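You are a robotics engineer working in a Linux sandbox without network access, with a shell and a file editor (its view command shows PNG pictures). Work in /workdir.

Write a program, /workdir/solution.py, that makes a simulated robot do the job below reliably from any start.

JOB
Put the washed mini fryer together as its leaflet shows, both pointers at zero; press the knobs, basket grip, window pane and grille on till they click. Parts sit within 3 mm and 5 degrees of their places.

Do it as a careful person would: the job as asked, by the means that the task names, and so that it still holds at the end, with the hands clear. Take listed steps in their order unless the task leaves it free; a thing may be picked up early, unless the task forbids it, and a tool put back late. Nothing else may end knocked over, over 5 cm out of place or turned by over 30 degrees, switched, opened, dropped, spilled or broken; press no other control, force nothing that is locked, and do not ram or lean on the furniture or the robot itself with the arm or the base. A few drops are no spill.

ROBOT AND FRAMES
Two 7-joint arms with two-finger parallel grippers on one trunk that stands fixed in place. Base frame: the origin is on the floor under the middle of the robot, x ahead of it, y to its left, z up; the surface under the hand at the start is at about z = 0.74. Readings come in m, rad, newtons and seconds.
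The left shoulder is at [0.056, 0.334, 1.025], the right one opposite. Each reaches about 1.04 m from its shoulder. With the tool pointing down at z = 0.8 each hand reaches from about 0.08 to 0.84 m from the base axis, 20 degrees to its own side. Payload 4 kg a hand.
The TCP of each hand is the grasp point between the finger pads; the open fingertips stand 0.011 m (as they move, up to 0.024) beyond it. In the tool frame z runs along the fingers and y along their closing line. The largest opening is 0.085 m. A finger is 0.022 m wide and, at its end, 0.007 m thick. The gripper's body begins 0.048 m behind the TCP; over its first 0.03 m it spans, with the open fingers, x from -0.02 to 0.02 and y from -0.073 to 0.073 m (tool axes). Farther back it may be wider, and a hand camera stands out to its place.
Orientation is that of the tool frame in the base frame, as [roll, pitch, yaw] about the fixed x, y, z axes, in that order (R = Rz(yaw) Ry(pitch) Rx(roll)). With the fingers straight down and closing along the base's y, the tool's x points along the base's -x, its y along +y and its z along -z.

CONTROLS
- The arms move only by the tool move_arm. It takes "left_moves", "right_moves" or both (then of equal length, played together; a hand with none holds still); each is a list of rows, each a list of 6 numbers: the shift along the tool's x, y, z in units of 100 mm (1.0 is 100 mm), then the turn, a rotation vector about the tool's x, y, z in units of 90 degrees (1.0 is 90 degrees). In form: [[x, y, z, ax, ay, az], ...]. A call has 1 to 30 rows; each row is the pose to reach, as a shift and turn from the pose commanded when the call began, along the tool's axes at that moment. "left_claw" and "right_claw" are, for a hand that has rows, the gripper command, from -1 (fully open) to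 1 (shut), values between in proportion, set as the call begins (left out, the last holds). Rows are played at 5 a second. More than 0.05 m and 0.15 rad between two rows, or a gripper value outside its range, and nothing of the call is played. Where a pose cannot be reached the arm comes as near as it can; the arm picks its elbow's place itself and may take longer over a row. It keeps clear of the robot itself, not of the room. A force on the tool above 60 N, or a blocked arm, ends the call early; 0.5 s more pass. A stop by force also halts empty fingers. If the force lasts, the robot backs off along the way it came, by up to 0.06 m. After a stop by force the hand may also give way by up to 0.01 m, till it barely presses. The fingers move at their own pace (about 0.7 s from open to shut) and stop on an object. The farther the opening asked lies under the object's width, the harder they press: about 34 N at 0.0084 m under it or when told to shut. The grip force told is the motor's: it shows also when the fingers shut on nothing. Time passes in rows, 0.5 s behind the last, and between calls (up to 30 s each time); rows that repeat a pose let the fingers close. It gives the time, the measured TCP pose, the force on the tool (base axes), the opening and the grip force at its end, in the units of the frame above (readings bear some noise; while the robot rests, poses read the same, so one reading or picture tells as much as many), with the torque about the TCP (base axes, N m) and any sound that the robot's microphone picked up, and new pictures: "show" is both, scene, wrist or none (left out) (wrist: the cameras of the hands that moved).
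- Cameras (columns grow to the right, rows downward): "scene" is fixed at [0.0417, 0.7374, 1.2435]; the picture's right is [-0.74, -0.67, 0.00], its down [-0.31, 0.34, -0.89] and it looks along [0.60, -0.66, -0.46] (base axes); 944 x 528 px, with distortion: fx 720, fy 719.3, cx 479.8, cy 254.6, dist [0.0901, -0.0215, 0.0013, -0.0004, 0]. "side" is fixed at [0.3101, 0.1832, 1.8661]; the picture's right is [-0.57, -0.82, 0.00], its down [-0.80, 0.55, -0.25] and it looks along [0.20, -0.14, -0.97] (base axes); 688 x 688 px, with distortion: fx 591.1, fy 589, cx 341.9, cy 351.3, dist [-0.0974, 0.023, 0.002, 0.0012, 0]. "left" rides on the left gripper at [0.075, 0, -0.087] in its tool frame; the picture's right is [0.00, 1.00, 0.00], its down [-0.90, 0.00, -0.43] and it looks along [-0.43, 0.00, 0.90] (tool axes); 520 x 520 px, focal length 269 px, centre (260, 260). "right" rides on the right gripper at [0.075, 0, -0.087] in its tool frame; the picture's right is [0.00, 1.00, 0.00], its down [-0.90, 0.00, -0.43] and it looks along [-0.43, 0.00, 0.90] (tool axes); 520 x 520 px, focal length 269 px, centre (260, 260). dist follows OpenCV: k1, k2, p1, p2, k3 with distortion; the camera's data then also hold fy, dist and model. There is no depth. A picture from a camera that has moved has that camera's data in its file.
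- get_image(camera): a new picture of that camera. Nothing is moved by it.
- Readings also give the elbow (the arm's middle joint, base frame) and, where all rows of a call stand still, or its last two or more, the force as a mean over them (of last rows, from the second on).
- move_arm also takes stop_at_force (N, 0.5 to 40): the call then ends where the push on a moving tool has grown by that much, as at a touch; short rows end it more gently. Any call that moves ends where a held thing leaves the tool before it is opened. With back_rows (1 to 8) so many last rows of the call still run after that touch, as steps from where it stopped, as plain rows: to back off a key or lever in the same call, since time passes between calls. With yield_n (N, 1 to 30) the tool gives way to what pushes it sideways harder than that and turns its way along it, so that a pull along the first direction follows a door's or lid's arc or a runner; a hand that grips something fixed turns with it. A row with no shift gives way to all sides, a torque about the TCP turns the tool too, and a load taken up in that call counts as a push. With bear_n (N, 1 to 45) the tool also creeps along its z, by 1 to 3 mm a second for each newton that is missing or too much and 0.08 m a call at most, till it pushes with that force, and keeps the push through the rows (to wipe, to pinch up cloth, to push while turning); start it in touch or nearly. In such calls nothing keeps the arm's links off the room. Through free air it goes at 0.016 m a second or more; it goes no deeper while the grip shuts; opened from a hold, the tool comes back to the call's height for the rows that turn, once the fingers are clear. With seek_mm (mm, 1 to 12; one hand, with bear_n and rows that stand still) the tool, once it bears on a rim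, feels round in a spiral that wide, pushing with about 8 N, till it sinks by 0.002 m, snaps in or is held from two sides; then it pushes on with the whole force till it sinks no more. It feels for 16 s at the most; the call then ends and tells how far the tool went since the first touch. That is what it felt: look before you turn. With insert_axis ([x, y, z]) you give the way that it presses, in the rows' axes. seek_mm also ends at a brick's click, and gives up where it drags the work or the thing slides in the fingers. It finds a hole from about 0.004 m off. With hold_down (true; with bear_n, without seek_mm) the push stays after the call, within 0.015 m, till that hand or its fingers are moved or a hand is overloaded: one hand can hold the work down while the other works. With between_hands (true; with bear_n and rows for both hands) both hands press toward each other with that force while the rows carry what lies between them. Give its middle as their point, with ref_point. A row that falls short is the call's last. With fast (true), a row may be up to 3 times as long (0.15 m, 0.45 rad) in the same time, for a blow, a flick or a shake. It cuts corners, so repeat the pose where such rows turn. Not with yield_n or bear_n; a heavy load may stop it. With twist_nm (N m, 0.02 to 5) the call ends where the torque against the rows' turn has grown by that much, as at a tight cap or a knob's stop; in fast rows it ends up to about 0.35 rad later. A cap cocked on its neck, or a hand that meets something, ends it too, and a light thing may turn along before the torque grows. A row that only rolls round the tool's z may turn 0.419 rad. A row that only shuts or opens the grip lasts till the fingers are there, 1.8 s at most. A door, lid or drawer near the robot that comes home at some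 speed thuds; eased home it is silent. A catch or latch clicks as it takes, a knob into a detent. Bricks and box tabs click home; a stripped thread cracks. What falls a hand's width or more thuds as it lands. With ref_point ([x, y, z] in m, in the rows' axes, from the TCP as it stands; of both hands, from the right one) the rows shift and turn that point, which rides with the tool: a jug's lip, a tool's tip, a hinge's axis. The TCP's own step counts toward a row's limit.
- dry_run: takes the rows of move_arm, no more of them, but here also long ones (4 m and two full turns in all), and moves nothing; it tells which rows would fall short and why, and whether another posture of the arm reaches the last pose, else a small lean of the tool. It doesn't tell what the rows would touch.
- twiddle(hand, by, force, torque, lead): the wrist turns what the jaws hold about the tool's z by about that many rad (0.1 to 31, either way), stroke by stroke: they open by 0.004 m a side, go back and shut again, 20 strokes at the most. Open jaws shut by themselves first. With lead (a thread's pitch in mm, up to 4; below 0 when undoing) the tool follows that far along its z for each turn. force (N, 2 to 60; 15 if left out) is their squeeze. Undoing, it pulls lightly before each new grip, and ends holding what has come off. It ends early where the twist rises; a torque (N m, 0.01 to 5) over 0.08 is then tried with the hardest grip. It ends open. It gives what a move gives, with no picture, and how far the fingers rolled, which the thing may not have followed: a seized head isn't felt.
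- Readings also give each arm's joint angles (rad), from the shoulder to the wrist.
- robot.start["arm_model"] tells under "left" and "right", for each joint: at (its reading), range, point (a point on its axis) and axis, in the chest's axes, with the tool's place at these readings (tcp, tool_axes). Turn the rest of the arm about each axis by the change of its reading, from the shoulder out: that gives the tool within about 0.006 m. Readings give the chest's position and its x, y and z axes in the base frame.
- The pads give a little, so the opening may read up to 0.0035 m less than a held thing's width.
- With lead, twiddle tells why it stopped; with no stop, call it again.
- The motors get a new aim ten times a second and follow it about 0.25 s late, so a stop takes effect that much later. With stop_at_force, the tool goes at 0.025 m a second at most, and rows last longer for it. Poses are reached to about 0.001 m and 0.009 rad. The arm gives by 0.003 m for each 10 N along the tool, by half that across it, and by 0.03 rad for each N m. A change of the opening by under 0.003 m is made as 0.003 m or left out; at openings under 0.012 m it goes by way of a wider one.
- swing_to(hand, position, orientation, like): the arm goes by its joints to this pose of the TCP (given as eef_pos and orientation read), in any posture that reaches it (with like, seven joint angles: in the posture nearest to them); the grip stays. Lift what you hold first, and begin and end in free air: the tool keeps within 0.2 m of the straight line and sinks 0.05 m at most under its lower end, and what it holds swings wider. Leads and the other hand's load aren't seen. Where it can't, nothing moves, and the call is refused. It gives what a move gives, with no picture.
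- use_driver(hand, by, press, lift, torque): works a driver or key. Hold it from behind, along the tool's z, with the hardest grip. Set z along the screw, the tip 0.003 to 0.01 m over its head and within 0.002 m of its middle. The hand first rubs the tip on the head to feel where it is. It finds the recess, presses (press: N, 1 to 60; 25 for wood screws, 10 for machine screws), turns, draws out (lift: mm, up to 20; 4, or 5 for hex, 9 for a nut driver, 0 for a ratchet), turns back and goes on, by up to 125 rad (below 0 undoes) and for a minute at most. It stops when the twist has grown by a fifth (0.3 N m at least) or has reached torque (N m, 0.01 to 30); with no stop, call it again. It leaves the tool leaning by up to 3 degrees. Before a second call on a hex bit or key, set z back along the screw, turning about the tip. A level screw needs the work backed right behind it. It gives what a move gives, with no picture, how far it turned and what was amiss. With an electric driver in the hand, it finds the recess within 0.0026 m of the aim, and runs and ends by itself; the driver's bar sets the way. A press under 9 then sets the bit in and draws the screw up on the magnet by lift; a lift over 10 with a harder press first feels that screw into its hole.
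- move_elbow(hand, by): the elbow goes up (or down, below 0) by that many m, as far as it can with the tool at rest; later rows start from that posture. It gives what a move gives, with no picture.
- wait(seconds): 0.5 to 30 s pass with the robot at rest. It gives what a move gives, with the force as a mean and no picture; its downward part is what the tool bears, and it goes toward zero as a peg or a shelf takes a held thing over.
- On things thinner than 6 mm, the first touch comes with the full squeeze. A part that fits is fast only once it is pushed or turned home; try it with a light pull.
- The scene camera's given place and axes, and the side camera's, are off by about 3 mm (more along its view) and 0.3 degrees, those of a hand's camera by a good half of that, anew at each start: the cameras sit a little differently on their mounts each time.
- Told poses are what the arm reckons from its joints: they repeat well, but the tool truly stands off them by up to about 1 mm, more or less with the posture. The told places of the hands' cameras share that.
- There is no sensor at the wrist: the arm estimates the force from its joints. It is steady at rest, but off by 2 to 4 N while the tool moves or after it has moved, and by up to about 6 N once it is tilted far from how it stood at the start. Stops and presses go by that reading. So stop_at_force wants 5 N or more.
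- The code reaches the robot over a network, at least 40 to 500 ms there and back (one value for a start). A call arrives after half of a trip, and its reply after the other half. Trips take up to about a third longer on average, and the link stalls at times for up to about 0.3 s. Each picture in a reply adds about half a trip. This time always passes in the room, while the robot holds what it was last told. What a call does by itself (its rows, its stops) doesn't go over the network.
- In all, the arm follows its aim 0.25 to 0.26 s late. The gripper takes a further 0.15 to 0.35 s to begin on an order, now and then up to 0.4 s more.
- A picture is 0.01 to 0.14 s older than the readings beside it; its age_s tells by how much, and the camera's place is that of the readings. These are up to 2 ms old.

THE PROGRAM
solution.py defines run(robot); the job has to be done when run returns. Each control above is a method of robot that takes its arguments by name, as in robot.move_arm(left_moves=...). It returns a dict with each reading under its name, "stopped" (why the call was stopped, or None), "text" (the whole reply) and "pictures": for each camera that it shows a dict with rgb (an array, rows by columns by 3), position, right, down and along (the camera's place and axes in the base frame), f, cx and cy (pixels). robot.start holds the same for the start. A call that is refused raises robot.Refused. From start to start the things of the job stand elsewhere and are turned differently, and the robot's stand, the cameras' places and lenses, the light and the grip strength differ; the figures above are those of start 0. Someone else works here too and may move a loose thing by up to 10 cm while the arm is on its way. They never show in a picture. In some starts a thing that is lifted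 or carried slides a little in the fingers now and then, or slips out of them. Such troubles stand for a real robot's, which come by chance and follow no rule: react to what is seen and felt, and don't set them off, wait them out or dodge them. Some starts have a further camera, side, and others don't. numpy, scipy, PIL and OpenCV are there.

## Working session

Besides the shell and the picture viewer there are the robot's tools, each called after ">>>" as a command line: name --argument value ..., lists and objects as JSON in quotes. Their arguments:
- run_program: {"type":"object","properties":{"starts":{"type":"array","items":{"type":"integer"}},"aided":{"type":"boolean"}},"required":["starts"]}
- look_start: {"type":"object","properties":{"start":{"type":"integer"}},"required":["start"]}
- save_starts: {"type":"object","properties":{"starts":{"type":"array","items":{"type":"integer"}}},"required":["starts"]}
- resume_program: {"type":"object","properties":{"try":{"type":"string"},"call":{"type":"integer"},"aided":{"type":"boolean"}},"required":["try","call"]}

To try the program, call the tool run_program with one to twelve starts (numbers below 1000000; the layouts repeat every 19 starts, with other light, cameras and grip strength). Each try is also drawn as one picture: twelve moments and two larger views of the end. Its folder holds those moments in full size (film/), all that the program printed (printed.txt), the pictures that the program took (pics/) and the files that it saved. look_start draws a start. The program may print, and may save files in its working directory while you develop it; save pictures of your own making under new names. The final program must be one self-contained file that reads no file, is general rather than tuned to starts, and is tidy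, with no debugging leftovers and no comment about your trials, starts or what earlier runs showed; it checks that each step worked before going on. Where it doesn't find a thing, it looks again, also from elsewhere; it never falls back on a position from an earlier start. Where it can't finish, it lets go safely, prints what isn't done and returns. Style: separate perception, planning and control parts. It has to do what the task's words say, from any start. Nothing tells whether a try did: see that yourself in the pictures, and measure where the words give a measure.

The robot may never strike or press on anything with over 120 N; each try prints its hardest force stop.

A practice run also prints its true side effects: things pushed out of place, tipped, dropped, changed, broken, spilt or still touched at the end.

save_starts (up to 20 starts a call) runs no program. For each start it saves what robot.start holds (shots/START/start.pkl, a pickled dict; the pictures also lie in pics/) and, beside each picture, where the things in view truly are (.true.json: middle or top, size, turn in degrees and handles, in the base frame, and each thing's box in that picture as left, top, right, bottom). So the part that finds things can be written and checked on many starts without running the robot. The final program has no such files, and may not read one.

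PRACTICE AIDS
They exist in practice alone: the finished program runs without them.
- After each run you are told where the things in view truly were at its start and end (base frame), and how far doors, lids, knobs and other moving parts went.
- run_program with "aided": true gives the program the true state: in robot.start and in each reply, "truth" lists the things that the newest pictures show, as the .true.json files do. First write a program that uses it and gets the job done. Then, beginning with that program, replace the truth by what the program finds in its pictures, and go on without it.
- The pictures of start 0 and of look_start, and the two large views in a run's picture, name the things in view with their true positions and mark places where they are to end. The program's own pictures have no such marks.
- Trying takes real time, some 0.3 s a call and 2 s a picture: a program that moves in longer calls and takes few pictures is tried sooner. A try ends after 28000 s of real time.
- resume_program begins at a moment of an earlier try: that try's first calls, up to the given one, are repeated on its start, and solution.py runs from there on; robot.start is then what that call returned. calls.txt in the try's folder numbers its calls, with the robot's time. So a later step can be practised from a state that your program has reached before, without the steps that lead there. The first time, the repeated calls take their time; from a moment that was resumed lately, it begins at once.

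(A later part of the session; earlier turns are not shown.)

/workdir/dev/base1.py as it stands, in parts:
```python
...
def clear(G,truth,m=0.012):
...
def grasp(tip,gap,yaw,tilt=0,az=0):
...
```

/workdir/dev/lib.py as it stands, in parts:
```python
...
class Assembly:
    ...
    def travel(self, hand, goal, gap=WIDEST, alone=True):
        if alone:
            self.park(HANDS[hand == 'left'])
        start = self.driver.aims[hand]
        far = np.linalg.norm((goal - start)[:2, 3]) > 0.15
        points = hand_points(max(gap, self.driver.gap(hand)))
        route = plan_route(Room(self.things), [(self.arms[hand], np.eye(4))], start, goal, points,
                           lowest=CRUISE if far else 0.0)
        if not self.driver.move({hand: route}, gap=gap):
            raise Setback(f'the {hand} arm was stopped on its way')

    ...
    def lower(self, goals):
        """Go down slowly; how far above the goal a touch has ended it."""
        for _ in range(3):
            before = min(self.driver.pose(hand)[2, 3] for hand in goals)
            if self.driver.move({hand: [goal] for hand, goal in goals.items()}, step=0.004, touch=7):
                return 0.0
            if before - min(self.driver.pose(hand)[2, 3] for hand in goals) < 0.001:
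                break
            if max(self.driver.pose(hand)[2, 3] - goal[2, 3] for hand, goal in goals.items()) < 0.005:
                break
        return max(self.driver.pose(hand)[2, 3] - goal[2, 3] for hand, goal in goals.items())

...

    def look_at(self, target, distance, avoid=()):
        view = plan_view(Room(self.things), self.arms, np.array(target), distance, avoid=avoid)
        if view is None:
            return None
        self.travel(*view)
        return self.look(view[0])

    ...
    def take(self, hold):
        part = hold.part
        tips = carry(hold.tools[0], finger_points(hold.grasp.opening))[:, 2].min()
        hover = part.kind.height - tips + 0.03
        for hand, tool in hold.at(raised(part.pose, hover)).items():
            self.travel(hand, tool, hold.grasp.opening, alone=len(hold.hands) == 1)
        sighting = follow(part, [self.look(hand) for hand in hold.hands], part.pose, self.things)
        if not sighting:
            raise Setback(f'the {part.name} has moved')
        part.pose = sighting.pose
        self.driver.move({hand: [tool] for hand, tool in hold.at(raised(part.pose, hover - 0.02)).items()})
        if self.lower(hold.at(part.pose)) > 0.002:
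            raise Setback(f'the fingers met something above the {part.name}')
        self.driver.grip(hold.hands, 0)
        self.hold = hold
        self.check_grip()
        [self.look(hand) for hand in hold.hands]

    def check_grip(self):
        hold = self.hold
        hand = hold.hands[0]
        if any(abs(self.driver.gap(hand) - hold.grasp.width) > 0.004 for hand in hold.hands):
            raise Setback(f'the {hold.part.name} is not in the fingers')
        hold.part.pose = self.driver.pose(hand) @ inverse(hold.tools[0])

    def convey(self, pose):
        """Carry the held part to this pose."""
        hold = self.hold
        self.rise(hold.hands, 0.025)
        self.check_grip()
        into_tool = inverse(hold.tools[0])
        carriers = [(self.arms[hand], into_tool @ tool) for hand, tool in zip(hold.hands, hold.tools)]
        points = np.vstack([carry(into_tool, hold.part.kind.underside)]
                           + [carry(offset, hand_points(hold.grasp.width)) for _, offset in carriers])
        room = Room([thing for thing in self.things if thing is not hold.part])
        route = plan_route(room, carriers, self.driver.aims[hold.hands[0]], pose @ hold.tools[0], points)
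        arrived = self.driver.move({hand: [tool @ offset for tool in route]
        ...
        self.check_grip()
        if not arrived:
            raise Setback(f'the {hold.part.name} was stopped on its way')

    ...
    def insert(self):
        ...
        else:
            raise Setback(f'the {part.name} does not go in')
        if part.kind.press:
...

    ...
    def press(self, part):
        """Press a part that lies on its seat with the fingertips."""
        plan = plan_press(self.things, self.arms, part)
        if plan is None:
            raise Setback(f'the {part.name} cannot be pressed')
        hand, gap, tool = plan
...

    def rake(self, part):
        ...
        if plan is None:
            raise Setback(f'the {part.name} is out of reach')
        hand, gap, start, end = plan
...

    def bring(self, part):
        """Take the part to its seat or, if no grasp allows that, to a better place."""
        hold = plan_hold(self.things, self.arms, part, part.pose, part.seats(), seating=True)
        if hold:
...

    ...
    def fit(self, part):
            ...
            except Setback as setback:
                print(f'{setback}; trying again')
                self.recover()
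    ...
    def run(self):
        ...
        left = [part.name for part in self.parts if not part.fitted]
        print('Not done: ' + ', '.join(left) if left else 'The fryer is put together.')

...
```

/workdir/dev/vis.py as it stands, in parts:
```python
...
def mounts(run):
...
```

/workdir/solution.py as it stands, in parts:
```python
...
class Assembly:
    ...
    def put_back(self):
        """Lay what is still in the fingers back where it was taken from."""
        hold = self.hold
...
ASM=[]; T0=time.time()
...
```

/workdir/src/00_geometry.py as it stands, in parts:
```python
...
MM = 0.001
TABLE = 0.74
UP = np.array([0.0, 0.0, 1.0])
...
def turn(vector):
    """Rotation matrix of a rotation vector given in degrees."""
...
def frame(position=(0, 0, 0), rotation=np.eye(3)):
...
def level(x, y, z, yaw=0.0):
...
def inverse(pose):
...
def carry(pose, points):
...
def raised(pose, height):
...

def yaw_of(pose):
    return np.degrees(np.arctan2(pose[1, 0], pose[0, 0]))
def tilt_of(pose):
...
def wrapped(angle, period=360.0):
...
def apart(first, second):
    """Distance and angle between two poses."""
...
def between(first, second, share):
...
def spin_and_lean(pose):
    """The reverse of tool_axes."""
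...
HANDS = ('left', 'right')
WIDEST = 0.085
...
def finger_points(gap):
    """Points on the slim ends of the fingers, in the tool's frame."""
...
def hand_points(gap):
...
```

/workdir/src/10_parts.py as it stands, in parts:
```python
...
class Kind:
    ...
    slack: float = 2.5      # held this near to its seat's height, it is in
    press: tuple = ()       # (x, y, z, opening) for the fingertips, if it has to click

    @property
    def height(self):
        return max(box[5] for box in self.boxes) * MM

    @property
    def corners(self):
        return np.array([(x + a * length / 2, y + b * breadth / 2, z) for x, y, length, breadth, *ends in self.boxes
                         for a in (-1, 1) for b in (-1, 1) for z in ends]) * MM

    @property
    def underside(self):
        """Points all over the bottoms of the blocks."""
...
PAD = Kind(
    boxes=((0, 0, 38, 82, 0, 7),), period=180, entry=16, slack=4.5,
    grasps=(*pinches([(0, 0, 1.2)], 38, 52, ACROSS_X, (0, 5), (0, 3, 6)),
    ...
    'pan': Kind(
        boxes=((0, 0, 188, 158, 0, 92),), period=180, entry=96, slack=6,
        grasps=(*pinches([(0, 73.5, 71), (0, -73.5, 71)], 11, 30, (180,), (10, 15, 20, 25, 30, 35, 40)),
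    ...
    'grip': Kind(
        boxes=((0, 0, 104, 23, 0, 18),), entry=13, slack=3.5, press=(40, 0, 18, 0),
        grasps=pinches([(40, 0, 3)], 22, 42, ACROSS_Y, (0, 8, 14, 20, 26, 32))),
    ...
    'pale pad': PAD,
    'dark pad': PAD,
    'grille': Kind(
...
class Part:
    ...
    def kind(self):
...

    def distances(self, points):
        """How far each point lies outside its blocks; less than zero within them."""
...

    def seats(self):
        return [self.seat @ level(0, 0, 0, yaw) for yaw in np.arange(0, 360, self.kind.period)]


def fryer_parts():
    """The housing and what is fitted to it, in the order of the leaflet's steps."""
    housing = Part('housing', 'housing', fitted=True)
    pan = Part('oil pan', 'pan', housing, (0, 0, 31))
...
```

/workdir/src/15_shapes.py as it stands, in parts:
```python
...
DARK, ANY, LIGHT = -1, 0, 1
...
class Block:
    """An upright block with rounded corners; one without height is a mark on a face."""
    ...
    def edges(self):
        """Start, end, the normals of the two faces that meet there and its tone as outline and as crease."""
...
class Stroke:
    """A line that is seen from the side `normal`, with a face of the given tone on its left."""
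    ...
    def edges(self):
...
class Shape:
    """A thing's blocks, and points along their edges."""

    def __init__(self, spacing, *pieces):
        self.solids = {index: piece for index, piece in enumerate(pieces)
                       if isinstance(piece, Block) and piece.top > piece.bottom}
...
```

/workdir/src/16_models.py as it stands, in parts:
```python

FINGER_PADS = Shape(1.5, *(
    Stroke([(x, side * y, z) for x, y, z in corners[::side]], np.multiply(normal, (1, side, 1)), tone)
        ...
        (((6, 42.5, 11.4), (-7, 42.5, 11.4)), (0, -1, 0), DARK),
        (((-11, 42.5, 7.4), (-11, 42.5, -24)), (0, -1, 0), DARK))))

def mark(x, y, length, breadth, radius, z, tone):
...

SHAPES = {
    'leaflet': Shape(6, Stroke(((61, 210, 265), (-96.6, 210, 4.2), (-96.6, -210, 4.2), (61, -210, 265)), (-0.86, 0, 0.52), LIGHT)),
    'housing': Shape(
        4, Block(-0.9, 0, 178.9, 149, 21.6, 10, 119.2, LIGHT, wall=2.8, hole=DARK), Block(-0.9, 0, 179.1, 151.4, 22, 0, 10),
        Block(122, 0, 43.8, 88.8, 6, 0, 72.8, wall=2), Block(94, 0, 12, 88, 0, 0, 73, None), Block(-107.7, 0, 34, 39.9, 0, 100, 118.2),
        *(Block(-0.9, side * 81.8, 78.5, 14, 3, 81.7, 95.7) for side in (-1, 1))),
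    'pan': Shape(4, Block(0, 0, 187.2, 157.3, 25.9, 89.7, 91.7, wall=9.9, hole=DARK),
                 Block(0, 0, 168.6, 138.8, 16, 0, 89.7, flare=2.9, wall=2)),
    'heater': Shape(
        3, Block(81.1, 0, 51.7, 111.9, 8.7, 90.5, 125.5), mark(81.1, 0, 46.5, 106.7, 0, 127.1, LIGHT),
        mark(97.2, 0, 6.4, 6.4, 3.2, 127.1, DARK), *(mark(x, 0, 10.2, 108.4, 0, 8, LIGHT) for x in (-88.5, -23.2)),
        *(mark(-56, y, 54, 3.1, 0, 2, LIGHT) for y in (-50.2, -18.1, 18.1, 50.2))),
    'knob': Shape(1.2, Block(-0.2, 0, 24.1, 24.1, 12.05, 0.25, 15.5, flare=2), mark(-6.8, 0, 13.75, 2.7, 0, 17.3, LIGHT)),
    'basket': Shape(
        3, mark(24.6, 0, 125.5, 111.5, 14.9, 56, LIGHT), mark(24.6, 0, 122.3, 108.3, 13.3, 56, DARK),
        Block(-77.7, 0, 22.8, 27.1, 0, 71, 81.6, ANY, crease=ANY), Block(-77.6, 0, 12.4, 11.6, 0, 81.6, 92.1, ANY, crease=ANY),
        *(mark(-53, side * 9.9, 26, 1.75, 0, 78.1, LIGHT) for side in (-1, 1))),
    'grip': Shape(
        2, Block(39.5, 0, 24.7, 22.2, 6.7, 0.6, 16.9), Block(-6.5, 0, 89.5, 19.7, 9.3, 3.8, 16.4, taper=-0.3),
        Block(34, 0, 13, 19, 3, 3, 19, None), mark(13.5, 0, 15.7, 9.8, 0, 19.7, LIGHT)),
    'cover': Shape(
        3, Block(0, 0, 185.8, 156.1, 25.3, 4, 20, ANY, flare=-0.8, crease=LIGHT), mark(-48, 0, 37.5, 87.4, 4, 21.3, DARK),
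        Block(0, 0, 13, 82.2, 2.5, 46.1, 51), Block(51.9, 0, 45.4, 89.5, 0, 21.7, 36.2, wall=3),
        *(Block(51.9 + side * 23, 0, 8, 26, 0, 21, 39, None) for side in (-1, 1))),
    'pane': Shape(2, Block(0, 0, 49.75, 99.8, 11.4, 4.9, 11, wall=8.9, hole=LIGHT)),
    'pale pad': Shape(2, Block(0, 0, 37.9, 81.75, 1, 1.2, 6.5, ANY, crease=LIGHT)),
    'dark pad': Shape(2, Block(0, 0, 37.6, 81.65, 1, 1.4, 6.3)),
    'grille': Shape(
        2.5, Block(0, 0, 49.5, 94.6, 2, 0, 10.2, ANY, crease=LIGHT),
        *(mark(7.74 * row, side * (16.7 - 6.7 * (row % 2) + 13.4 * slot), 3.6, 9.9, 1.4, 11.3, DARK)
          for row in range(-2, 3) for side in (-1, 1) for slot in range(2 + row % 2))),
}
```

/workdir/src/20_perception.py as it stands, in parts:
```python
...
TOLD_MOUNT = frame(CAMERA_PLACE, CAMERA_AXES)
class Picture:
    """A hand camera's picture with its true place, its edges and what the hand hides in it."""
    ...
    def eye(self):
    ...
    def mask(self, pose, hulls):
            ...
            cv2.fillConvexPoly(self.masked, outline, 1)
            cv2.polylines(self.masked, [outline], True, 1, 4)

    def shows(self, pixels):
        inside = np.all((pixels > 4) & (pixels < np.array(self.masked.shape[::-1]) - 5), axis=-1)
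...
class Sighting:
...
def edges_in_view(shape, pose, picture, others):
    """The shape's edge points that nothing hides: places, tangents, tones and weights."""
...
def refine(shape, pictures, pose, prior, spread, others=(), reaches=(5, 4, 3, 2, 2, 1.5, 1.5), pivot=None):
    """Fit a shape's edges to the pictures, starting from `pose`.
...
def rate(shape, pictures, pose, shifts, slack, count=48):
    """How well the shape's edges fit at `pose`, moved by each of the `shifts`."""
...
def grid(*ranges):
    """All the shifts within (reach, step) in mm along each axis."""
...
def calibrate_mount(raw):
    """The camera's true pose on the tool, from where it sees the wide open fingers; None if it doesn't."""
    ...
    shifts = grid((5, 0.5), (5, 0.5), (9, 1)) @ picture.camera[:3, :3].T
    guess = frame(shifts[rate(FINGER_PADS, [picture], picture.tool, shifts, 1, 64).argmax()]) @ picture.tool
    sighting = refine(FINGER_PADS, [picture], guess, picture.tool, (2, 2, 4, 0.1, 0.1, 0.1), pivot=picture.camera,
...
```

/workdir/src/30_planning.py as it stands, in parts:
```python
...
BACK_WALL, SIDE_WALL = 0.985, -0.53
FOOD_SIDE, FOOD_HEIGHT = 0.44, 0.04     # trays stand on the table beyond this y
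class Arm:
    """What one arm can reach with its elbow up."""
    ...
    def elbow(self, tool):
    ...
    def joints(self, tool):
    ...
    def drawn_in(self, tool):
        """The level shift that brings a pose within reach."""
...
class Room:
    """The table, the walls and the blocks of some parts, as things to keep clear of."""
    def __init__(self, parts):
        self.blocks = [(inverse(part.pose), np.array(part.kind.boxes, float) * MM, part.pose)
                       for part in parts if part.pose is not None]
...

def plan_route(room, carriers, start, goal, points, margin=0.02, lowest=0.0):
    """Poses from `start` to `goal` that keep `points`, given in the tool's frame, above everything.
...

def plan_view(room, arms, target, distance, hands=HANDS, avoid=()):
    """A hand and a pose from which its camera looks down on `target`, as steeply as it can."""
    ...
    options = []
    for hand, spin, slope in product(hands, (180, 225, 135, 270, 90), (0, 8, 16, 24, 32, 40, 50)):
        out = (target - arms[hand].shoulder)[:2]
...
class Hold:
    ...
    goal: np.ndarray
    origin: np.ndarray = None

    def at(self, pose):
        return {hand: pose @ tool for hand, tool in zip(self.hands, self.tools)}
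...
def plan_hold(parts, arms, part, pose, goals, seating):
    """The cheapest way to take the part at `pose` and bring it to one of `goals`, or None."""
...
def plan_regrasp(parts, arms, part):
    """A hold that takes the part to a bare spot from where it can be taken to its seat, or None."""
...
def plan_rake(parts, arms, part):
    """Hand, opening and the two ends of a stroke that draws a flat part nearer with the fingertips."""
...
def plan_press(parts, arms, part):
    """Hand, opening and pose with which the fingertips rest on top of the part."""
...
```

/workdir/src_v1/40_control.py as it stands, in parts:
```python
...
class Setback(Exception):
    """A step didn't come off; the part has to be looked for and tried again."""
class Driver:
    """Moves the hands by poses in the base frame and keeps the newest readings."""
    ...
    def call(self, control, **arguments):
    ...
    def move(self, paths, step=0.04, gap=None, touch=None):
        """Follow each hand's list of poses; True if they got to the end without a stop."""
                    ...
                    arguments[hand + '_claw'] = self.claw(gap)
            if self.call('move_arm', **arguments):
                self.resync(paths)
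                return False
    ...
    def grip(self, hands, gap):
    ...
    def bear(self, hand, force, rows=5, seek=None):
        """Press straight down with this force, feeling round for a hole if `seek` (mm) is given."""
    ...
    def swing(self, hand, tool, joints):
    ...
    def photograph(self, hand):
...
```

```bash
cd /workdir/src && cat > 22_finding.py <<'E'


# ======================================================================================
# Perception: finding the parts
# ======================================================================================

BENCH = np.array([(0.36, -0.53), (0.96, 0.45)])     # the corners of the stretch of table that is searched
TILE = 0.2
# How far a part may be from a guess, in mm along and degrees about the base's axes:
STEADY = (3, 3, 0.3, 0.1, 0.1, 15)      # it has kept its height and its tilt
LEVEL = (3, 3, 6, 0.1, 0.1, 15)         # it has kept its tilt
LOOSE = (3, 3, 5, 5, 5, 15)
GLIMPSE = 0.15          # with less than this share of its edges in view, nothing can be said about a part


def known(things, part):
    return [thing for thing in things if thing is not part and thing.pose is not None]


def occluders(part, things):
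    others = [(SHAPES[thing.kind_name], thing.pose) for thing in known(things, part)]
    if part.kind_name == 'dark pad' and part.host.pose is not None:
        others.append((WELL_ENDS, part.host.pose))
    return others


def share_in_view(part, picture, things):
    *_, weights, whole = edges_in_view(SHAPES[part.kind_name], part.pose, picture, occluders(part, things))
    return weights.sum() / max(whole, 1)


def has_its_shade(part, pose, picture):
    """Whether a pad is as light or as dark as it should be, compared with what lies round it."""
    if part.kind_name not in SHADES:
        return True
    levels = []
    for across in ((-8, 0, 8), (-38, -33, 33, 38)):
        pixels = picture.pixels(carry(pose, np.array(list(product(across, range(-30, 31, 6), [7]))) * MM))
        columns, rows = pixels[picture.shows(pixels)].astype(int).T
        levels.append(np.median(picture.layers[rows, columns, 0]) if len(rows) else np.nan)
    least, most = SHADES[part.kind_name]
    return least < levels[0] / levels[1] < most


def fit_part(part, pictures, things, guess, spread):
    pivot = frame(carry(guess, part.kind.middle))
    return refine(SHAPES[part.kind_name], pictures, guess, guess, spread, occluders(part, things), pivot=pivot)


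def best_start(shape, pictures, poses, shifts):
    """Of all the poses, each moved by all the shifts, the one at which the shape's edges fit best."""
    scores = np.array([rate(shape, pictures, pose, shifts, 2, 96) for pose in poses])
    pose, shift = np.unravel_index(scores.argmax(), scores.shape)
    return frame(shifts[shift]) @ poses[pose]


def follow(part, pictures, things, guess, spread=STEADY):
    """Fit a part that lies within a centimetre of `guess`."""
    shape = SHAPES[part.kind_name]
    poses = [swung(guess, carry(guess, part.kind.middle), UP * np.degrees(0.002 * step / shape.radius)) for step in range(-3, 4)]
    start = best_start(shape, pictures, poses, grid((9, 1.5), (9, 1.5), (0, 1)))
    near, far = (fit_part(part, pictures, things, pose, spread) for pose in (guess, start))
    return far if far.support > near.support + 0.02 else near


def confirm(part, pictures, things, sighting, leniency=0.0):
    """The sighting with the support that the pictures give it one by one; None if that isn't enough."""
    views = [fit_part(part, [picture], things, sighting.pose, STEADY) for picture in pictures]
    seen = np.array([view.seen for view in views])
    if seen.max() < GLIMPSE or not has_its_shade(part, sighting.pose, pictures[seen.argmax()]):
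        return None
    support = np.average([view.support for view in views], weights=seen ** 2)
    clearest = views[int(np.argmax(seen * [view.support for view in views]))]
    return Sighting(clearest.pose, support, seen.sum()) if support > SHAPES[part.kind_name].sure - leniency else None


def measure(part, pictures, things):
    """Where exactly a part is, and whether it lies otherwise than was thought; None if it isn't there."""
    steady = follow(part, pictures, things, part.pose, LEVEL if part.kind.perch and not part.on_fryer else STEADY)
    loose = follow(part, pictures, things, steady.pose, LOOSE)
    changed = loose.support > steady.support + 0.07
    sighting = confirm(part, pictures, things, loose if changed else steady, leniency=0.08)
    return sighting and (sighting.pose, changed)


def gauge(part, picture):
    """Where a held part is, which may have slid down in the fingers or, held by one end, sagged."""
    shape, guess = SHAPES[part.kind_name], part.pose
    pivot = frame(picture.tool[:3, 3], guess[:3, :3])
    lever = np.clip(carry(inverse(pivot) @ guess, part.kind.middle)[0] / 0.03, -1, 1)
    poses = [swung(guess, pivot[:3, 3], guess[:3, 1] * lever * angle) for angle in (0, 1.5, 3, 4.5, 6, 8)]
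    start = best_start(shape, [picture], poses, grid((0, 1), (0, 1), (9, 1)) - UP * 0.007)
    spread = (0.7, 0.7, 6, 0.3, 0.3 + 3 * abs(lever), np.degrees(0.0005 / shape.radius))
    near, far = (refine(shape, [picture], pose, guess, spread, pivot=pivot) for pose in (guess, start))
    return far if far.support > near.support + 0.04 else near


def likely_poses(part, pictures, things, rests, area, heights):
    """The poses between the corners `area` at which the part's edges fit, the best first."""
    shape = SHAPES[part.kind_name]
    slack = 2 + int(np.searchsorted((0.02, 0.07), shape.radius))
    step = 2.2 * slack
    yaws = np.linspace(0, part.kind.period, int(part.kind.period / np.degrees(1.3 * step * MM / shape.radius)), endpoint=False)
    counts = np.ceil(np.ptp(area, axis=0) / TILE - 0.01).astype(int)
    size = np.ptp(area, axis=0) / counts
    found = [np.empty((0, 6))]
    for tile in np.ndindex(*counts):
        middle = np.append(area[0] + (np.array(tile) + 0.5) * size, TABLE + np.mean(heights))
        plane = grid((size[0] / 2 / MM, step), (size[1] / 2 / MM, step), (0, 1))
        shifts = np.vstack([plane + UP * (height - np.mean(heights)) for height in heights])
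        for thing in known(things, part):
            if not (thing.fitted and min(heights) > 0.02):
                shifts = shifts[thing.distances(middle + shifts + UP * 0.003) > 0.004]
        showing = [picture for picture in pictures if picture.shows(picture.pixels(middle + shifts)).any()]
        for (number, rest), yaw in product(enumerate(rests if showing else ()), yaws):
            scores = rate(shape, showing, level(*middle, yaw) @ rest, shifts, slack)
            good = scores > 0.1
            found.append(np.column_stack([scores[good], middle + shifts[good], np.tile((yaw, number), (good.sum(), 1))]))
    found = np.vstack(found)
    while len(found):
        _, x, y, z, yaw, number = found[found[:, 0].argmax()]
        yield level(x, y, z, yaw) @ rests[int(number)]
        found = found[(np.hypot(found[:, 1] - x, found[:, 2] - y) > 0.02) | (found[:, 5] != number)
                      | (abs(wrapped(found[:, 4] - yaw, part.kind.period)) > 3 * yaws[1])]


def search(part, pictures, things, area, heights=None):
    """The pose of a part that stands upright somewhere between the corners `area`, or None."""
    heights = heights or sorted({0.0, part.kind.perch * MM})
    best = None
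    for _, pose in zip(range(14), likely_poses(part, pictures, things, [part.kind.resting()], area, heights)):
        sighting = follow(part, pictures, things, pose, LEVEL if len(heights) > 1 else STEADY)
        sighting = confirm(part, pictures, things, sighting) if sighting.support > 0.35 else None
        if sighting and sighting.seen > 0.6 and (not best or sighting.support > best.support):
            best = sighting
            if best.support > SHAPES[part.kind_name].sure + 0.12:
                break
    return best and best.pose
E
python - <<'E'
import re
def sub(f,*pairs):
    s=open(f).read()
    for a,b in pairs:
        assert a in s,(f,a); s=s.replace(a,b)
    open(f,'w').write(s)
sub('00_geometry.py',('''def yaw_of(''','''def swung(pose, point, vector):
    """The pose turned about a point by a rotation vector."""
    return frame(point, turn(vector)) @ frame(-point) @ pose


def yaw_of('''))
sub('10_parts.py',("""has to click

""","""has to click
    perch: float = 0.0      # it may lie on a rack of about this height
    peek: tuple = (0, 0)    # held this far aside, it doesn't hide its seat from the camera

"""),("""    @property
    def underside""","""    @property
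    def middle(self):
        return (self.corners.min(axis=0) + self.corners.max(axis=0)) / 2

    def resting(self, tilt=(0, 0, 0)):
        \"\"\"The pose in which it lies on the origin when it is tipped by a rotation vector.\"\"\"
        rotation = turn(tilt)
        return frame(-np.append(rotation[:2] @ self.middle, (self.corners @ rotation[2]).min()), rotation)

    @property
    def underside"""),("entry=16, slack=4.5,","entry=16, slack=4.5, perch=12,"),("entry=96, slack=6,","entry=96, slack=14,"),
("press=(40, 0, 18, 0),","press=(40, 0, 18, 0), peek=(30, 35),"),
("""    def distances(""","""    @property
    def on_fryer(self):
        return self.pose[2, 3] > TABLE + 0.025

    def distances("""),
("""self.kind.period)]

""","""self.kind.period)]

    def nearest_seat(self):
        return min(self.seats(), key=lambda seat: apart(seat, self.pose)[1])

"""))
sub('15_shapes.py',('''    """A thing's blocks, and points along their edges."""

    def __init__(self, spacing, *pieces):
''','''    """A thing's blocks and points along their edges, of which the share `sure` shows in any light."""

    def __init__(self, *pieces, spacing, sure=0.8):
        self.sure = sure
'''))
s=open('16_models.py').read()
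a=s.index('SHAPES = {')
s=s[:a].replace("Shape(1.5, *(","Shape(*(").replace("(0, -1, 0), DARK))))","(0, -1, 0), DARK))), spacing=1.5)")+'''SHAPES = {
    'leaflet': Shape(
        Stroke(((61, 210, 265), (-96.6, 210, 4.2), (-96.6, -210, 4.2), (61, -210, 265)), (-0.86, 0, 0.52), LIGHT), spacing=6),
    'housing': Shape(
        Block(-0.9, 0, 178.9, 149, 21.6, 10, 119.2, LIGHT, wall=2.8, hole=DARK), Block(-0.9, 0, 179.1, 151.4, 22, 0, 10),
        Block(122, 0, 43.8, 88.8, 6, 0, 72.8, wall=2), Block(94, 0, 12, 88, 0, 0, 73, None),
        Block(-107.7, 0, 34, 39.9, 0, 100, 118.2), *(Block(-0.9, side * 81.8, 78.5, 14, 3, 81.7, 95.7) for side in (-1, 1)),
        spacing=4, sure=0.65),
    'cover': Shape(
        Block(0, 0, 185.8, 156.1, 25.3, 4, 20, ANY, flare=-0.8, crease=LIGHT), mark(-48, 0, 37.5, 87.4, 4, 21.3, DARK),
        Block(0, 0, 13, 82.2, 2.5, 46.1, 51), Block(51.9, 0, 45.4, 89.5, 0, 21.7, 36.2, wall=3),
        *(Block(51.9 + side * 23, 0, 8, 26, 0, 21, 39, None) for side in (-1, 1)), spacing=3, sure=0.73),
    'pan': Shape(
        Block(0, 0, 187.2, 157.3, 25.9, 89.7, 91.7, wall=9.9, hole=DARK), Block(0, 0, 168.6, 138.8, 16, 0, 89.7, flare=2.9, wall=2),
        spacing=4, sure=0.66),
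    'heater': Shape(
        Block(81.1, 0, 51.7, 111.9, 8.7, 90.5, 125.5), mark(81.1, 0, 46.5, 106.7, 0, 127.1, LIGHT),
        mark(97.2, 0, 6.4, 6.4, 3.2, 127.1, DARK), *(mark(x, 0, 10.2, 108.4, 0, 8, LIGHT) for x in (-88.5, -23.2)),
        *(mark(-56, y, 54, 3.1, 0, 2, LIGHT) for y in (-50.2, -18.1, 18.1, 50.2)), spacing=3, sure=0.73),
    'basket': Shape(
        mark(24.6, 0, 125.5, 111.5, 14.9, 56, LIGHT), mark(24.6, 0, 122.3, 108.3, 13.3, 56, DARK),
        Block(-77.7, 0, 22.8, 27.1, 0, 71, 81.6, ANY, crease=ANY), Block(-77.6, 0, 12.4, 11.6, 0, 81.6, 92.1, ANY, crease=ANY),
        *(mark(-53, side * 9.9, 26, 1.75, 0, 78.1, LIGHT) for side in (-1, 1)), spacing=3, sure=0.76),
    'pane': Shape(Block(0, 0, 49.75, 99.8, 11.4, 4.9, 11, wall=8.9, hole=LIGHT), spacing=2),
    'grille': Shape(
        Block(0, 0, 49.5, 94.6, 2, 0, 10.2, ANY, crease=LIGHT),
        *(mark(7.74 * row, side * (16.7 - 6.7 * (row % 2) + 13.4 * slot), 3.6, 9.9, 1.4, 11.3, DARK)
          for row in range(-2, 3) for side in (-1, 1) for slot in range(2 + row % 2)), spacing=2.5, sure=0.75),
    'grip': Shape(
        Block(39.5, 0, 24.7, 22.2, 6.7, 0.6, 16.9), Block(-6.5, 0, 89.5, 19.7, 9.3, 3.8, 16.4, taper=-0.3),
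        Block(34, 0, 13, 19, 3, 3, 19, None), mark(13.5, 0, 15.7, 9.8, 0, 19.7, LIGHT), spacing=2),
    'dark pad': Shape(Block(0, 0, 37.6, 81.65, 1, 1.4, 6.3), spacing=2),
    'pale pad': Shape(Block(0, 0, 37.9, 81.75, 1, 1.2, 6.5, ANY, crease=LIGHT), spacing=2),
    'knob': Shape(
        Block(-0.2, 0, 24.1, 24.1, 12.05, 0.25, 15.5, flare=2), mark(-6.8, 0, 13.75, 2.7, 0, 17.3, LIGHT), spacing=1.2, sure=0.84),
}
SHADES = {'pale pad': (0.75, np.inf), 'dark pad': (0, 0.7)}
# The dark pad shows no edges against the dark ends of the cover's well.
WELL_ENDS = Shape(*(Block(51.9, side * 29, 47, 37, 0, 21, 45) for side in (-1, 1)), spacing=50)
'''
open('16_models.py','w').write(s)
sub('20_perception.py',("""            cv2.polylines(self.masked, [outline], True, 1, 4)
""","""            cv2.polylines(self.masked, [outline], True, 1, 4)
        self.maps.clear()
"""),("shifts, 1, 64)","shifts, 1, 64)"))
s=open('30_planning.py').read()
a=s.index("        self.blocks = [(inverse(part.pose)"); b=s.index("def plan_route")
s=s[:a]+'''        self.parts = [part for part in parts if part.pose is not None]

    def clearance(self, points, table=True):
        x, y, z = points.T
        return min(BACK_WALL - x.max(), y.min() - SIDE_WALL, z.min() - TABLE if table else 1,
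                   np.maximum(FOOD_SIDE - y, z - TABLE - FOOD_HEIGHT).min(),
                   *(part.distances(points).min() for part in self.parts))

    def lift_needed(self, points, margin):
        """How far the points have to be raised to pass over everything."""
        floor = np.where(points[:, 1] > FOOD_SIDE - margin, TABLE + FOOD_HEIGHT, TABLE + 0.01)
        for part in self.parts:
            heading = level(0, 0, 0, yaw_of(part.pose))
            blocks = carry(inverse(heading) @ part.pose, part.kind.corners).reshape(-1, 8, 3)
            least, most = blocks.min(axis=1), blocks.max(axis=1)
            local = carry(inverse(heading), points)[:, None]
            over = np.all(((local > least - margin) & (local < most + margin))[..., :2], axis=2)
            floor = np.maximum(floor, (over * most[:, 2]).max(axis=1))
        return max((floor + margin - points[:, 2]).max(), 0.0)


'''+s[b:]
open('30_planning.py','w').write(s)
sub('40_control.py',("""            if self.call('move_arm', **arguments):
""","""            if stop := self.call('move_arm', **arguments):
                if 'left the tool' in stop:
                    self.call('wait', seconds=1.0)
"""))
E
cat > 50_job.py <<'E'

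# ======================================================================================
# The job: getting about and looking
# ======================================================================================

CRUISE = 0.97           # an empty hand crosses the table at least this high
OVERVIEW = 0.38
SURVEY = ((0.52, 0.25), (0.76, 0.26), (0.66, -0.05), (0.78, -0.33), (0.54, -0.32))


class Scout:
    """Moves the empty hands about and keeps track of where the things are."""

    def __init__(self, robot):
        self.driver = Driver(robot)
        self.arms = {hand: Arm(hand, robot.start) for hand in HANDS}
        self.mounts = {}
        self.parts = fryer_parts()
        self.things = self.parts + [Part('leaflet', 'leaflet')]

    def travel(self, hand, goal, gap=WIDEST, alone=True):
        if alone:
            self.park(HANDS[hand == 'left'])
        start = self.driver.aims[hand]
        far = np.linalg.norm((goal - start)[:2, 3]) > 0.15
        points = hand_points(max(gap, self.driver.gap(hand)))
        route = plan_route(Room(self.things), [(self.arms[hand], np.eye(4))], start, goal, points,
                           lowest=CRUISE if far else 0.0)
        if not self.driver.move({hand: route}, gap=gap):
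            raise Setback(f'the {hand} arm was stopped on its way')

    def park(self, hand):
        arm = self.arms[hand]
        if apart(self.driver.aims[hand], arm.home)[0] > 0.02:
            self.travel(hand, arm.home, alone=False)
        if np.linalg.norm(self.driver.readings[hand + '_elbow'] - arm.elbow(arm.home)) > 0.09:
            self.driver.swing(hand, arm.home, arm.joints(arm.home))

    def rise(self, hands, height):
        paths = {}
        for hand in hands:
            top = raised(self.driver.aims[hand], height)
            paths[hand] = [frame(self.arms[hand].drawn_in(top)) @ top]
        self.driver.move(paths)

    def prepare(self):
        """Bring the arms into their working posture and find out how the cameras sit on the hands."""
        for hand, arm in self.arms.items():
            self.driver.swing(hand, arm.home, arm.joints(arm.home))
        for hand, arm in self.arms.items():
            for spin in (0, 40, -40):
                if hand not in self.mounts:
                    self.driver.move({hand: [arm.home @ level(0, 0, 0, spin)]}, gap=WIDEST)
                    mount = calibrate_mount(self.driver.photograph(hand))
                    self.mounts.update({} if mount is None else {hand: mount})

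    def look(self, hand):
        picture = Picture(self.driver.photograph(hand), self.mounts.get(hand, TOLD_MOUNT), self.driver.gap(hand))
        self.driver.aims[hand] = picture.tool
        return picture

    def look_at(self, target, distance, earlier=()):
        """A list with one picture of the target from a new side, or with none if there is no such view."""
        view = plan_view(Room(self.things), self.arms, np.array(target), distance, [picture.tool for picture in earlier])
        if view is None:
            return []
        self.travel(*view)
        return [self.look(view[0])]

    def survey(self, wanted):
        """Look over the whole table for the wanted things, and again from other sides for those not found."""
        earlier = {spot: [] for spot in SURVEY}
        for _ in range(2):
            missing = [thing for kind in SHAPES for thing in wanted if thing.kind_name == kind and thing.pose is None]
            if missing:
                earlier = {spot: self.look_at((*spot, TABLE), OVERVIEW, earlier[spot]) for spot in SURVEY}
                for thing in missing:
                    thing.pose = search(thing, sum(earlier.values(), []), self.things, BENCH)

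    def inspect(self, part):
        """Measure a part from close by; whether it was where it was thought to be."""
        size = np.ptp(part.kind.corners, axis=0)
        target = carry(part.pose, part.kind.middle) + UP * 0.3 * size[2]
        pictures, found = [], None
        for zoom in (1.0, 1.2):
            pictures += self.look_at(target, zoom * max(0.19, 1.35 * size[:2].max()), pictures)
            found = pictures and measure(part, pictures, self.things)
            if found:
                part.pose, changed = found
                if not changed:
                    break
        if found and part.on_fryer:
            self.check_host(part, pictures[-1])
        elif found and tilt_of(part.pose) < 2 and part.pose[2, 3] < TABLE + 0.0025:
            part.pose = level(*part.pose[:2, 3], TABLE, yaw_of(part.pose))
        return bool(found)

    def locate(self, part):
        """Measure the part's pose, looking farther afield if it isn't where it was."""
        if part.pose is not None:
            if self.inspect(part):
                return
            last, part.pose = carry(part.pose, part.kind.middle), None
            pictures = self.look_at(last, OVERVIEW)
            part.pose = search(part, pictures, self.things, last[:2] + np.array([[-TILE], [TILE]]))
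        self.survey([part])
        if part.pose is None or not self.inspect(part):
            part.pose = None
            raise Setback(f'the {part.name} is not to be seen')

    def check_host(self, part, picture):
        """Measure what the part is fitted to once more, in the picture that shows the part."""
        host = part.host
        if share_in_view(host, picture, self.things) > GLIMPSE:
            sighting = follow(host, [picture], self.things, host.pose, (1.5, 1.5, 0.3, 0.1, 0.1, 0.7))
            if sighting.support > 0.55:
                host.pose = sighting.pose
            elif sighting.support < 0.4:
                raise Setback(f'the {host.name} is not where it was')

    def locate_fryer(self):
        """Measure the fryer by the uppermost of its big parts; the others go along with that."""
        fitted = [part for part in self.parts if part.fitted]
        anchor = [part for part in fitted if part.kind_name in ('housing', 'pan', 'cover')][-1]
        before, loose = anchor.pose, [thing for thing in self.things if not thing.fitted]
        if not self.inspect_alone(anchor):
            pictures = self.look_at(before[:3, 3], OVERVIEW)
            area = before[:2, 3] + np.array([[-TILE], [TILE]])
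            found = search(anchor, pictures, loose, area, [before[2, 3] - TABLE])
            if found is None:
                raise Setback('the fryer is not to be seen')
            anchor.pose = anchor.turned_like(found, before)
        for part in fitted:
            if part is not anchor:
                part.pose = anchor.pose @ inverse(before) @ part.pose

    def inspect_alone(self, part):
        pictures = self.look_at(carry(part.pose, UP * part.kind.height), 0.28)
        sighting = pictures and confirm(part, pictures, self.things, follow(part, pictures, self.things, part.pose), 0.08)
        if sighting:
            part.pose = sighting.pose
        return bool(sighting)


# ======================================================================================
# The job: handling
# ======================================================================================

TRIES = 8
CLICK_FORCE = 30.0


class Assembly(Scout):
    hold = None

    def lower(self, goals):
        """Go down slowly; how far above the goal a touch has ended it."""
        for _ in range(3):
            before = min(self.driver.pose(hand)[2, 3] for hand in goals)
            if self.driver.move({hand: [goal] for hand, goal in goals.items()}, step=0.004, touch=7):
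                return 0.0
            if self.hold:
                self.check_grip()
            short = max(self.driver.pose(hand)[2, 3] - goal[2, 3] for hand, goal in goals.items())
            if short < 0.005 or before - min(self.driver.pose(hand)[2, 3] for hand in goals) < 0.001:
                break
        return short

    def shift(self, tools):
        if not self.driver.move({hand: [tool] for hand, tool in tools.items()}):
            raise Setback('a hand was stopped')

    def take(self, hold):
        part = hold.part
        tips = carry(hold.tools[0], finger_points(hold.grasp.opening))[:, 2].min()
        hover = part.kind.height - tips + 0.03
        for hand, tool in hold.at(raised(part.pose, hover)).items():
            self.travel(hand, tool, hold.grasp.opening, alone=len(hold.hands) == 1)
        for _ in range(3):
            views = [[self.look(hand)] for hand in hold.hands]
            sightings = [confirm(part, view, self.things, follow(part, view, self.things, part.pose), 0.1) for view in views]
            if not all(sightings):
                raise Setback(f'the {part.name} has moved')
            distance, angle = apart(part.pose, sightings[0].pose)
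            part.pose = between(sightings[0].pose, sightings[-1].pose, 0.5)
            if distance < 0.003 and angle < 3:
                break
            self.shift(hold.at(raised(part.pose, hover)))
        self.shift(hold.at(raised(part.pose, hover - 0.02)))
        if self.lower(hold.at(part.pose)) > 0.002:
            raise Setback(f'the fingers met something above the {part.name}')
        self.driver.grip(hold.hands, 0)
        self.hold, hold.origin = hold, part.pose
        self.check_grip()

    def check_grip(self):
        hold = self.hold
        hold.part.pose = self.driver.pose(hold.hands[0]) @ inverse(hold.tools[0])
        if any(abs(self.driver.gap(hand) - hold.grasp.width) > 0.004 for hand in hold.hands):
            raise Setback(f'the {hold.part.name} is not in the fingers')

    def check_hold(self):
        """Look whether the part has slid in the fingers; the picture is returned."""
        hold = self.hold
        self.check_grip()
        picture = self.look(hold.hands[0])
        hold.part.pose = picture.tool @ inverse(hold.tools[0])
        if len(hold.hands) == 1:
            sighting = gauge(hold.part, picture)
            distance, angle = apart(sighting.pose, hold.part.pose)
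            if sighting.support > 0.55 and (distance > 0.002 or angle > 2):
                hold.part.pose, hold.tools = sighting.pose, (inverse(sighting.pose) @ picture.tool,)
        return picture

    def convey(self, pose, sag=0.0):
        """Carry the held part to this pose."""
        hold = self.hold
        hold.lifted = True
        self.rise(hold.hands, 0.025)
        self.check_grip()
        into_tool = inverse(hold.tools[0])
        carriers = [(self.arms[hand], into_tool @ tool) for hand, tool in zip(hold.hands, hold.tools)]
        points = np.vstack([carry(into_tool, hold.part.kind.underside - UP * sag)]
                           + [carry(offset, hand_points(hold.grasp.width)) for _, offset in carriers])
        room = Room([thing for thing in self.things if thing is not hold.part])
        route = plan_route(room, carriers, self.driver.aims[hold.hands[0]], pose @ hold.tools[0], points)
        arrived = self.driver.move({hand: [tool @ offset for tool in route]
                                    for hand, (_, offset) in zip(hold.hands, carriers)}, step=0.03)
        self.check_grip()
        if not arrived:
            raise Setback(f'the {hold.part.name} was stopped on its way')

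    def release(self):
        hold, self.hold = self.hold, None
        spare = max(0.006, 0.4 * (hold.grasp.opening - hold.grasp.width))
        self.driver.grip(hold.hands, hold.grasp.width + spare)
        self.rise(hold.hands, 0.055)

    def set_down(self, pose, sag=0.0):
        part = self.hold.part
        self.convey(raised(pose, 0.03 + sag), sag)
        self.lower(self.hold.at(raised(pose, -0.002)))
        self.release()
        part.pose = pose

    def is_down(self, seat):
        self.check_grip()
        return self.hold.part.pose[2, 3] - seat[2, 3] <= self.hold.part.kind.slack * MM

    def insert(self):
        hold = self.hold
        part, hand = hold.part, hold.hands[0]
        entry = part.kind.entry * MM
        aside = level(*np.array(part.kind.peek) * MM, entry + 0.012)
        self.convey(hold.goal @ aside)
        self.driver.snapped = False
        for _ in range(3):
            picture = self.check_hold()
            picture.mask(part.pose, part.kind.corners.reshape(-1, 8, 3))
            self.check_host(part, picture)
            seat = part.nearest_seat()
            self.driver.move({hand: [hold.at(raised(seat, entry + height))[hand] for height in (0.012, 0.004)] for hand in hold.hands})
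            self.lower(hold.at(raised(seat, -0.003)))
            if len(hold.hands) == 1 and not self.is_down(seat):
                self.check_hold()
                for seek in (None, 3):
                    if not self.is_down(seat):
                        self.driver.bear(hand, 8, seek=seek)
            if self.is_down(seat):
                break
            self.shift(hold.at(raised(seat, entry + 0.016)))
            self.shift(hold.at(seat @ aside))
        else:
            raise Setback(f'the {part.name} does not go in')
        if part.kind.press:
            self.push_home(part, hand)
        self.release()
        part.pose = seat

    def push_home(self, part, hand):
        if not self.driver.snapped:
            for force in (0.75 * CLICK_FORCE, CLICK_FORCE):
                if not self.driver.snapped:
                    self.driver.bear(hand, force)
            self.driver.bear(hand, 5)
        part.clicked = self.driver.snapped

    def press(self, part):
        """Press a part that lies on its seat with the fingertips."""
        plan = plan_press(self.things, self.arms, part)
        if plan is None:
            raise Setback(f'the {part.name} cannot be pressed')
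        hand, gap, tool = plan
        self.travel(hand, raised(tool, 0.02), gap)
        self.driver.snapped = False
        self.lower({hand: raised(tool, -0.003)})
        self.push_home(part, hand)
        self.rise([hand], 0.04)

    def rake(self, part):
        plan = plan_rake(self.things, self.arms, part)
        if plan is None:
            raise Setback(f'the {part.name} is out of reach')
        hand, gap, start, end = plan
        self.travel(hand, raised(start, 0.03), gap)
        if self.lower({hand: start}) < 0.003:
            self.driver.move({hand: [end, between(end, start, 0.1)]}, step=0.012)
            part.pose = frame(0.85 * (end - start)[:3, 3]) @ part.pose
        self.rise([hand], 0.04)

    def bring(self, part):
        """Take the part to its seat or, if no grasp allows that, to a better place."""
        hold = plan_hold(self.things, self.arms, part, part.pose, part.seats(), seating=True)
        if hold:
            self.take(hold)
            self.insert()
        elif hold := plan_regrasp(self.things, self.arms, part):
            self.take(hold)
            self.set_down(hold.goal)
        else:
            self.rake(part)

    def put_back(self):
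        """Lay what is still in the fingers back where it was taken from."""
        hold = self.hold
        kept = {hand: tool for hand, tool in zip(hold.hands, hold.tools) if self.driver.gap(hand) > 0.004}
        if not hold.lifted:
            self.release()
        elif not kept:
            self.hold = None
            hold.part.pose = level(*hold.part.pose[:2, 3], TABLE, yaw_of(hold.part.pose))
        else:
            lost = [hand for hand in hold.hands if hand not in kept]
            hold.hands, hold.tools = zip(*kept.items())
            hold.grasp = replace(hold.grasp, width=self.driver.gap(hold.hands[0]))
            for hand in lost:
                self.rise([hand], 0.03)
                self.park(hand)
            self.set_down(hold.origin, 0.085 if lost else 0.0)

    def recover(self):
        """Put down what is still held, lift the hands clear and make sure of the fryer."""
        for _ in range(4):
            try:
                if self.hold:
                    self.put_back()
                for hand in HANDS:
                    if self.driver.pose(hand)[2, 3] < CRUISE:
                        self.rise([hand], 0.04)
                return self.locate_fryer()
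            except Setback as setback:
                print(setback)

    def is_seated(self, part):
        distance, angle = apart(part.nearest_seat(), part.pose)
        return distance < 0.003 and angle < 4

    def fit(self, part):
        for _ in range(TRIES):
            try:
                self.locate(part)
                if not self.is_seated(part):
                    self.bring(part)
                elif part.kind.press and not part.clicked:
                    self.press(part)
                else:
                    part.pose, part.fitted = part.turned_like(part.pose, part.seat), True
                    return True
            except Setback as setback:
                print(f'{setback}; trying again')
                self.recover()
        return False

    def run(self):
        self.prepare()
        self.survey(self.things)
        self.locate(self.parts[0])
        for part in self.parts[1:]:
            if not self.fit(part):
                break
        for hand in HANDS:
            self.park(hand)
        left = [part.name for part in self.parts if not part.fitted]
        print('Not done: ' + ', '.join(left) if left else 'The fryer is put together.')


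def run(robot):
    Assembly(robot).run()
E
python - <<'E'
def sub(f,*pairs):
    s=open(f).read()
    for a,b in pairs:
        assert a in s,(f,a); s=s.replace(a,b)
    open(f,'w').write(s)
sub('10_parts.py',("""    def seats(self):
        return [self.seat @ level(0, 0, 0, yaw) for yaw in np.arange(0, 360, self.kind.period)]

    def nearest_seat(self):
        return min(self.seats(), key=lambda seat: apart(seat, self.pose)[1])
""","""    def alike(self, pose):
        \"\"\"The poses in which it looks and fits as in this one.\"\"\"
        return [pose @ level(0, 0, 0, yaw) for yaw in np.arange(0, 360, self.kind.period)]

    def turned_like(self, pose, model):
        return min(self.alike(pose), key=lambda other: apart(other, model)[1])

    def seats(self):
        return self.alike(self.seat)

    def nearest_seat(self):
        return self.turned_like(self.seat, self.pose)
"""))
sub('30_planning.py',("target, distance, hands=HANDS, avoid=()):","target, distance, avoid=()):"),("in product(hands, (180,","in product(HANDS, (180,"),("    origin: np.ndarray = None\n","    origin: np.ndarray = None\n    lifted: bool = False\n"))
E
cat > ../dev/mk.sh <<'E'
#!/bin/bash
cd /workdir/src
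ALL="00_geometry.py 10_parts.py 15_shapes.py 16_models.py 20_perception.py 22_finding.py 30_planning.py 40_control.py 50_job.py"
case $1 in
 dev) cat $ALL 90_dev.py $2 > ../solution.py;;
 final) cat $ALL > ../solution.py;;
 lib) cat $ALL > ../dev/lib.py;;
esac
E
cat > 90_dev.py <<'E'

# ---------------- development overlay ----------------
import pickle, sys, traceback, time
TRUE_NAMES={'housing':'mini fryer housing','pan':'enamel oil pan','heater':'heating unit','knob':'pointer knob','basket':'small mesh basket','grip':'basket grip','cover':'mini fryer cover','pane':'window pane','pale pad':'grease filter pad','dark pad':'charcoal filter pad','grille':'vent grille','leaflet':'mini fryer leaflet'}
LOG=open('log.txt','w'); SHOTS=[]; CTX=[]; ASM=[]; T0=time.time(); HOOKS=[]
def say(*a): print(*a,file=LOG,flush=True)
def P3(M): return 'None' if M is None else '(%.4f %.4f %.4f y%.1f t%.1f)'%(*M[:3,3],yaw_of(M),tilt_of(M))
def stack():
    f=sys._getframe(2); n=[]
    while f:
        if f.f_code.co_name not in('call','move','<listcomp>','<dictcomp>','<module>','run','wrap','photograph','look','_call','_photo','inner') and 'solution' in f.f_code.co_filename: n.append(f.f_code.co_name)
        f=f.f_back
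    return '<'.join(n[:3])
_c=Driver.call
def _call(s,control,**kw):
    st=_c(s,control,**kw); L=s.readings; s.n=getattr(s,'n',0)+1
    hs=[h for h in HANDS if h+'_moves' in kw or kw.get('hand')==h]
    say(s.n,'%.0f'%L['time_s'],stack(),{k:v for k,v in kw.items() if k in('stop_at_force','bear_n','seek_mm')} or '',*['%s %s n%d F%s g%.1f/%.0f E%.2f/%.2f'%(h[0],np.round(L[h+'_eef_pos'],4).tolist(),len(kw.get(h+'_moves',[])),L[h+'_contact_force'],L[h+'_finger_gap']*1e3,L[h+'_grip_force'],L[h+'_elbow'][1],np.linalg.norm(L[h+'_elbow']-ASM[0].arms[h].elbow(s.pose(h)))) for h in hs],'STOP '+st.replace('the force on the tool changed by as much as was asked','touch').replace('stopped in row','').replace('; the commanded pose is now the measured one','')[:200] if st else '','HEARD '+str(L['heard']) if L.get('heard') else '')
    return st
Driver.call=_call
def _photo(s,hand):
    r=s.robot.get_image(camera=hand); s.n=getattr(s,'n',0)+1; raw=dict(r['pictures'][hand]); raw['truth']=r.get('truth') or []; raw['n']=s.n
    A=ASM[0]; cur=CTX[-1] if CTX else None
    SHOTS.append(dict({k:v for k,v in raw.items() if k!='rgb'},hand=hand,gap=s.gap(hand),why=stack(),part=cur,tool=s.pose(hand),aim=s.aims[hand],poses={p.name:(None if p.pose is None else p.pose.copy(),p.fitted) for p in A.things},hold=A.hold and (A.hold.part.name,A.hold.hands,A.hold.tools)))
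    t=[(x['centre'],x['yaw']+90,x['tilt']) for x in raw['truth'] if cur and x['name']==TRUE_NAMES[next(p for p in A.things if p.name==cur).kind_name]]
    say(s.n,'PIC',hand[0],stack(),*(['true',*t] if t else []))
    return raw
Driver.photograph=_photo
def spy(owner,name,text,before=False):
    f=owner[name] if isinstance(owner,dict) else getattr(owner,name)
    def inner(*a,**k):
        if before: say(text(*a))
        r=f(*a,**k)
        if not before: say(text(r,*a))
        return r
    owner.__setitem__(name,inner) if isinstance(owner,dict) else setattr(owner,name,inner)
G=globals()
def _fit(s,part): CTX.append(part.name); return '===== %s cpu %.0f wall %.0f'%(part.name,time.process_time(),time.time()-T0)
spy(Assembly,'fit',_fit,True)
spy(Assembly,'take',lambda s,h:'  TAKE %s spin %.0f lean %s w %.0f %s -> %s'%(h.hands,*(lambda a:(a[0],np.round(a[1])))(spin_and_lean(h.part.pose@h.tools[0])),h.grasp.width*1e3,P3(h.part.pose),P3(h.goal)),True)
spy(G,'search',lambda r,p,*a:'  SEARCH %s %s'%(p.name,P3(r)))
spy(G,'measure',lambda r,p,*a:'  MEASURE %s %s %s'%(p.name,P3(r[0] if r else None),'CHANGED' if r and r[1] else ''))
spy(G,'gauge',lambda r,p,*a:'  GAUGE %.2f d%s a%.1f %s'%(r.support,np.round((r.pose-p.pose)[:3,3]*1e3,1),apart(r.pose,p.pose)[1],'NOTE slid' if r.support>.55 and (apart(r.pose,p.pose)[0]>.002 or apart(r.pose,p.pose)[1]>2) else ''))
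_follow=follow
def follow(part,pictures,things,guess,*a):
    r=_follow(part,pictures,things,guess,*a); who=sys._getframe(1).f_code.co_name
    if who not in('search',): say('    follow',who,part.name,'%.2f seen %.2f'%(r.support,r.seen),np.round((r.pose-guess)[:3,3]*1e3,1),'a%.1f'%apart(r.pose,guess)[1])
    return r
spy(Assembly,'is_seated',lambda r,s,p:'  SEATED %s %s a%.1f'%(r,np.round((inverse(p.nearest_seat())@p.pose)[:3,3]*1e3,1),apart(p.nearest_seat(),p.pose)[1]))
_init=Setback.__init__
def init(s,msg): say('  SETBACK',msg); _init(s,msg)
Setback.__init__=init
def run(robot):
    A=Assembly(robot); ASM.append(A)
    try:
        if HOOKS: HOOKS[0](A)
        else: A.run()
    except Exception: say(traceback.format_exc()); print(traceback.format_exc()[-150:])
    finally: pickle.dump(SHOTS,open('shots.pkl','wb')); pickle.dump(A.mounts,open('mounts.pkl','wb')); say('END cpu %.0f wall %.0f'%(time.process_time(),time.time()-T0))
E
cd ..; bash dev/mk.sh dev; cd /tmp && python -c "
import sys; sys.path.insert(0,'/workdir'); import solution; print('ok')"
```

```text
ok
```

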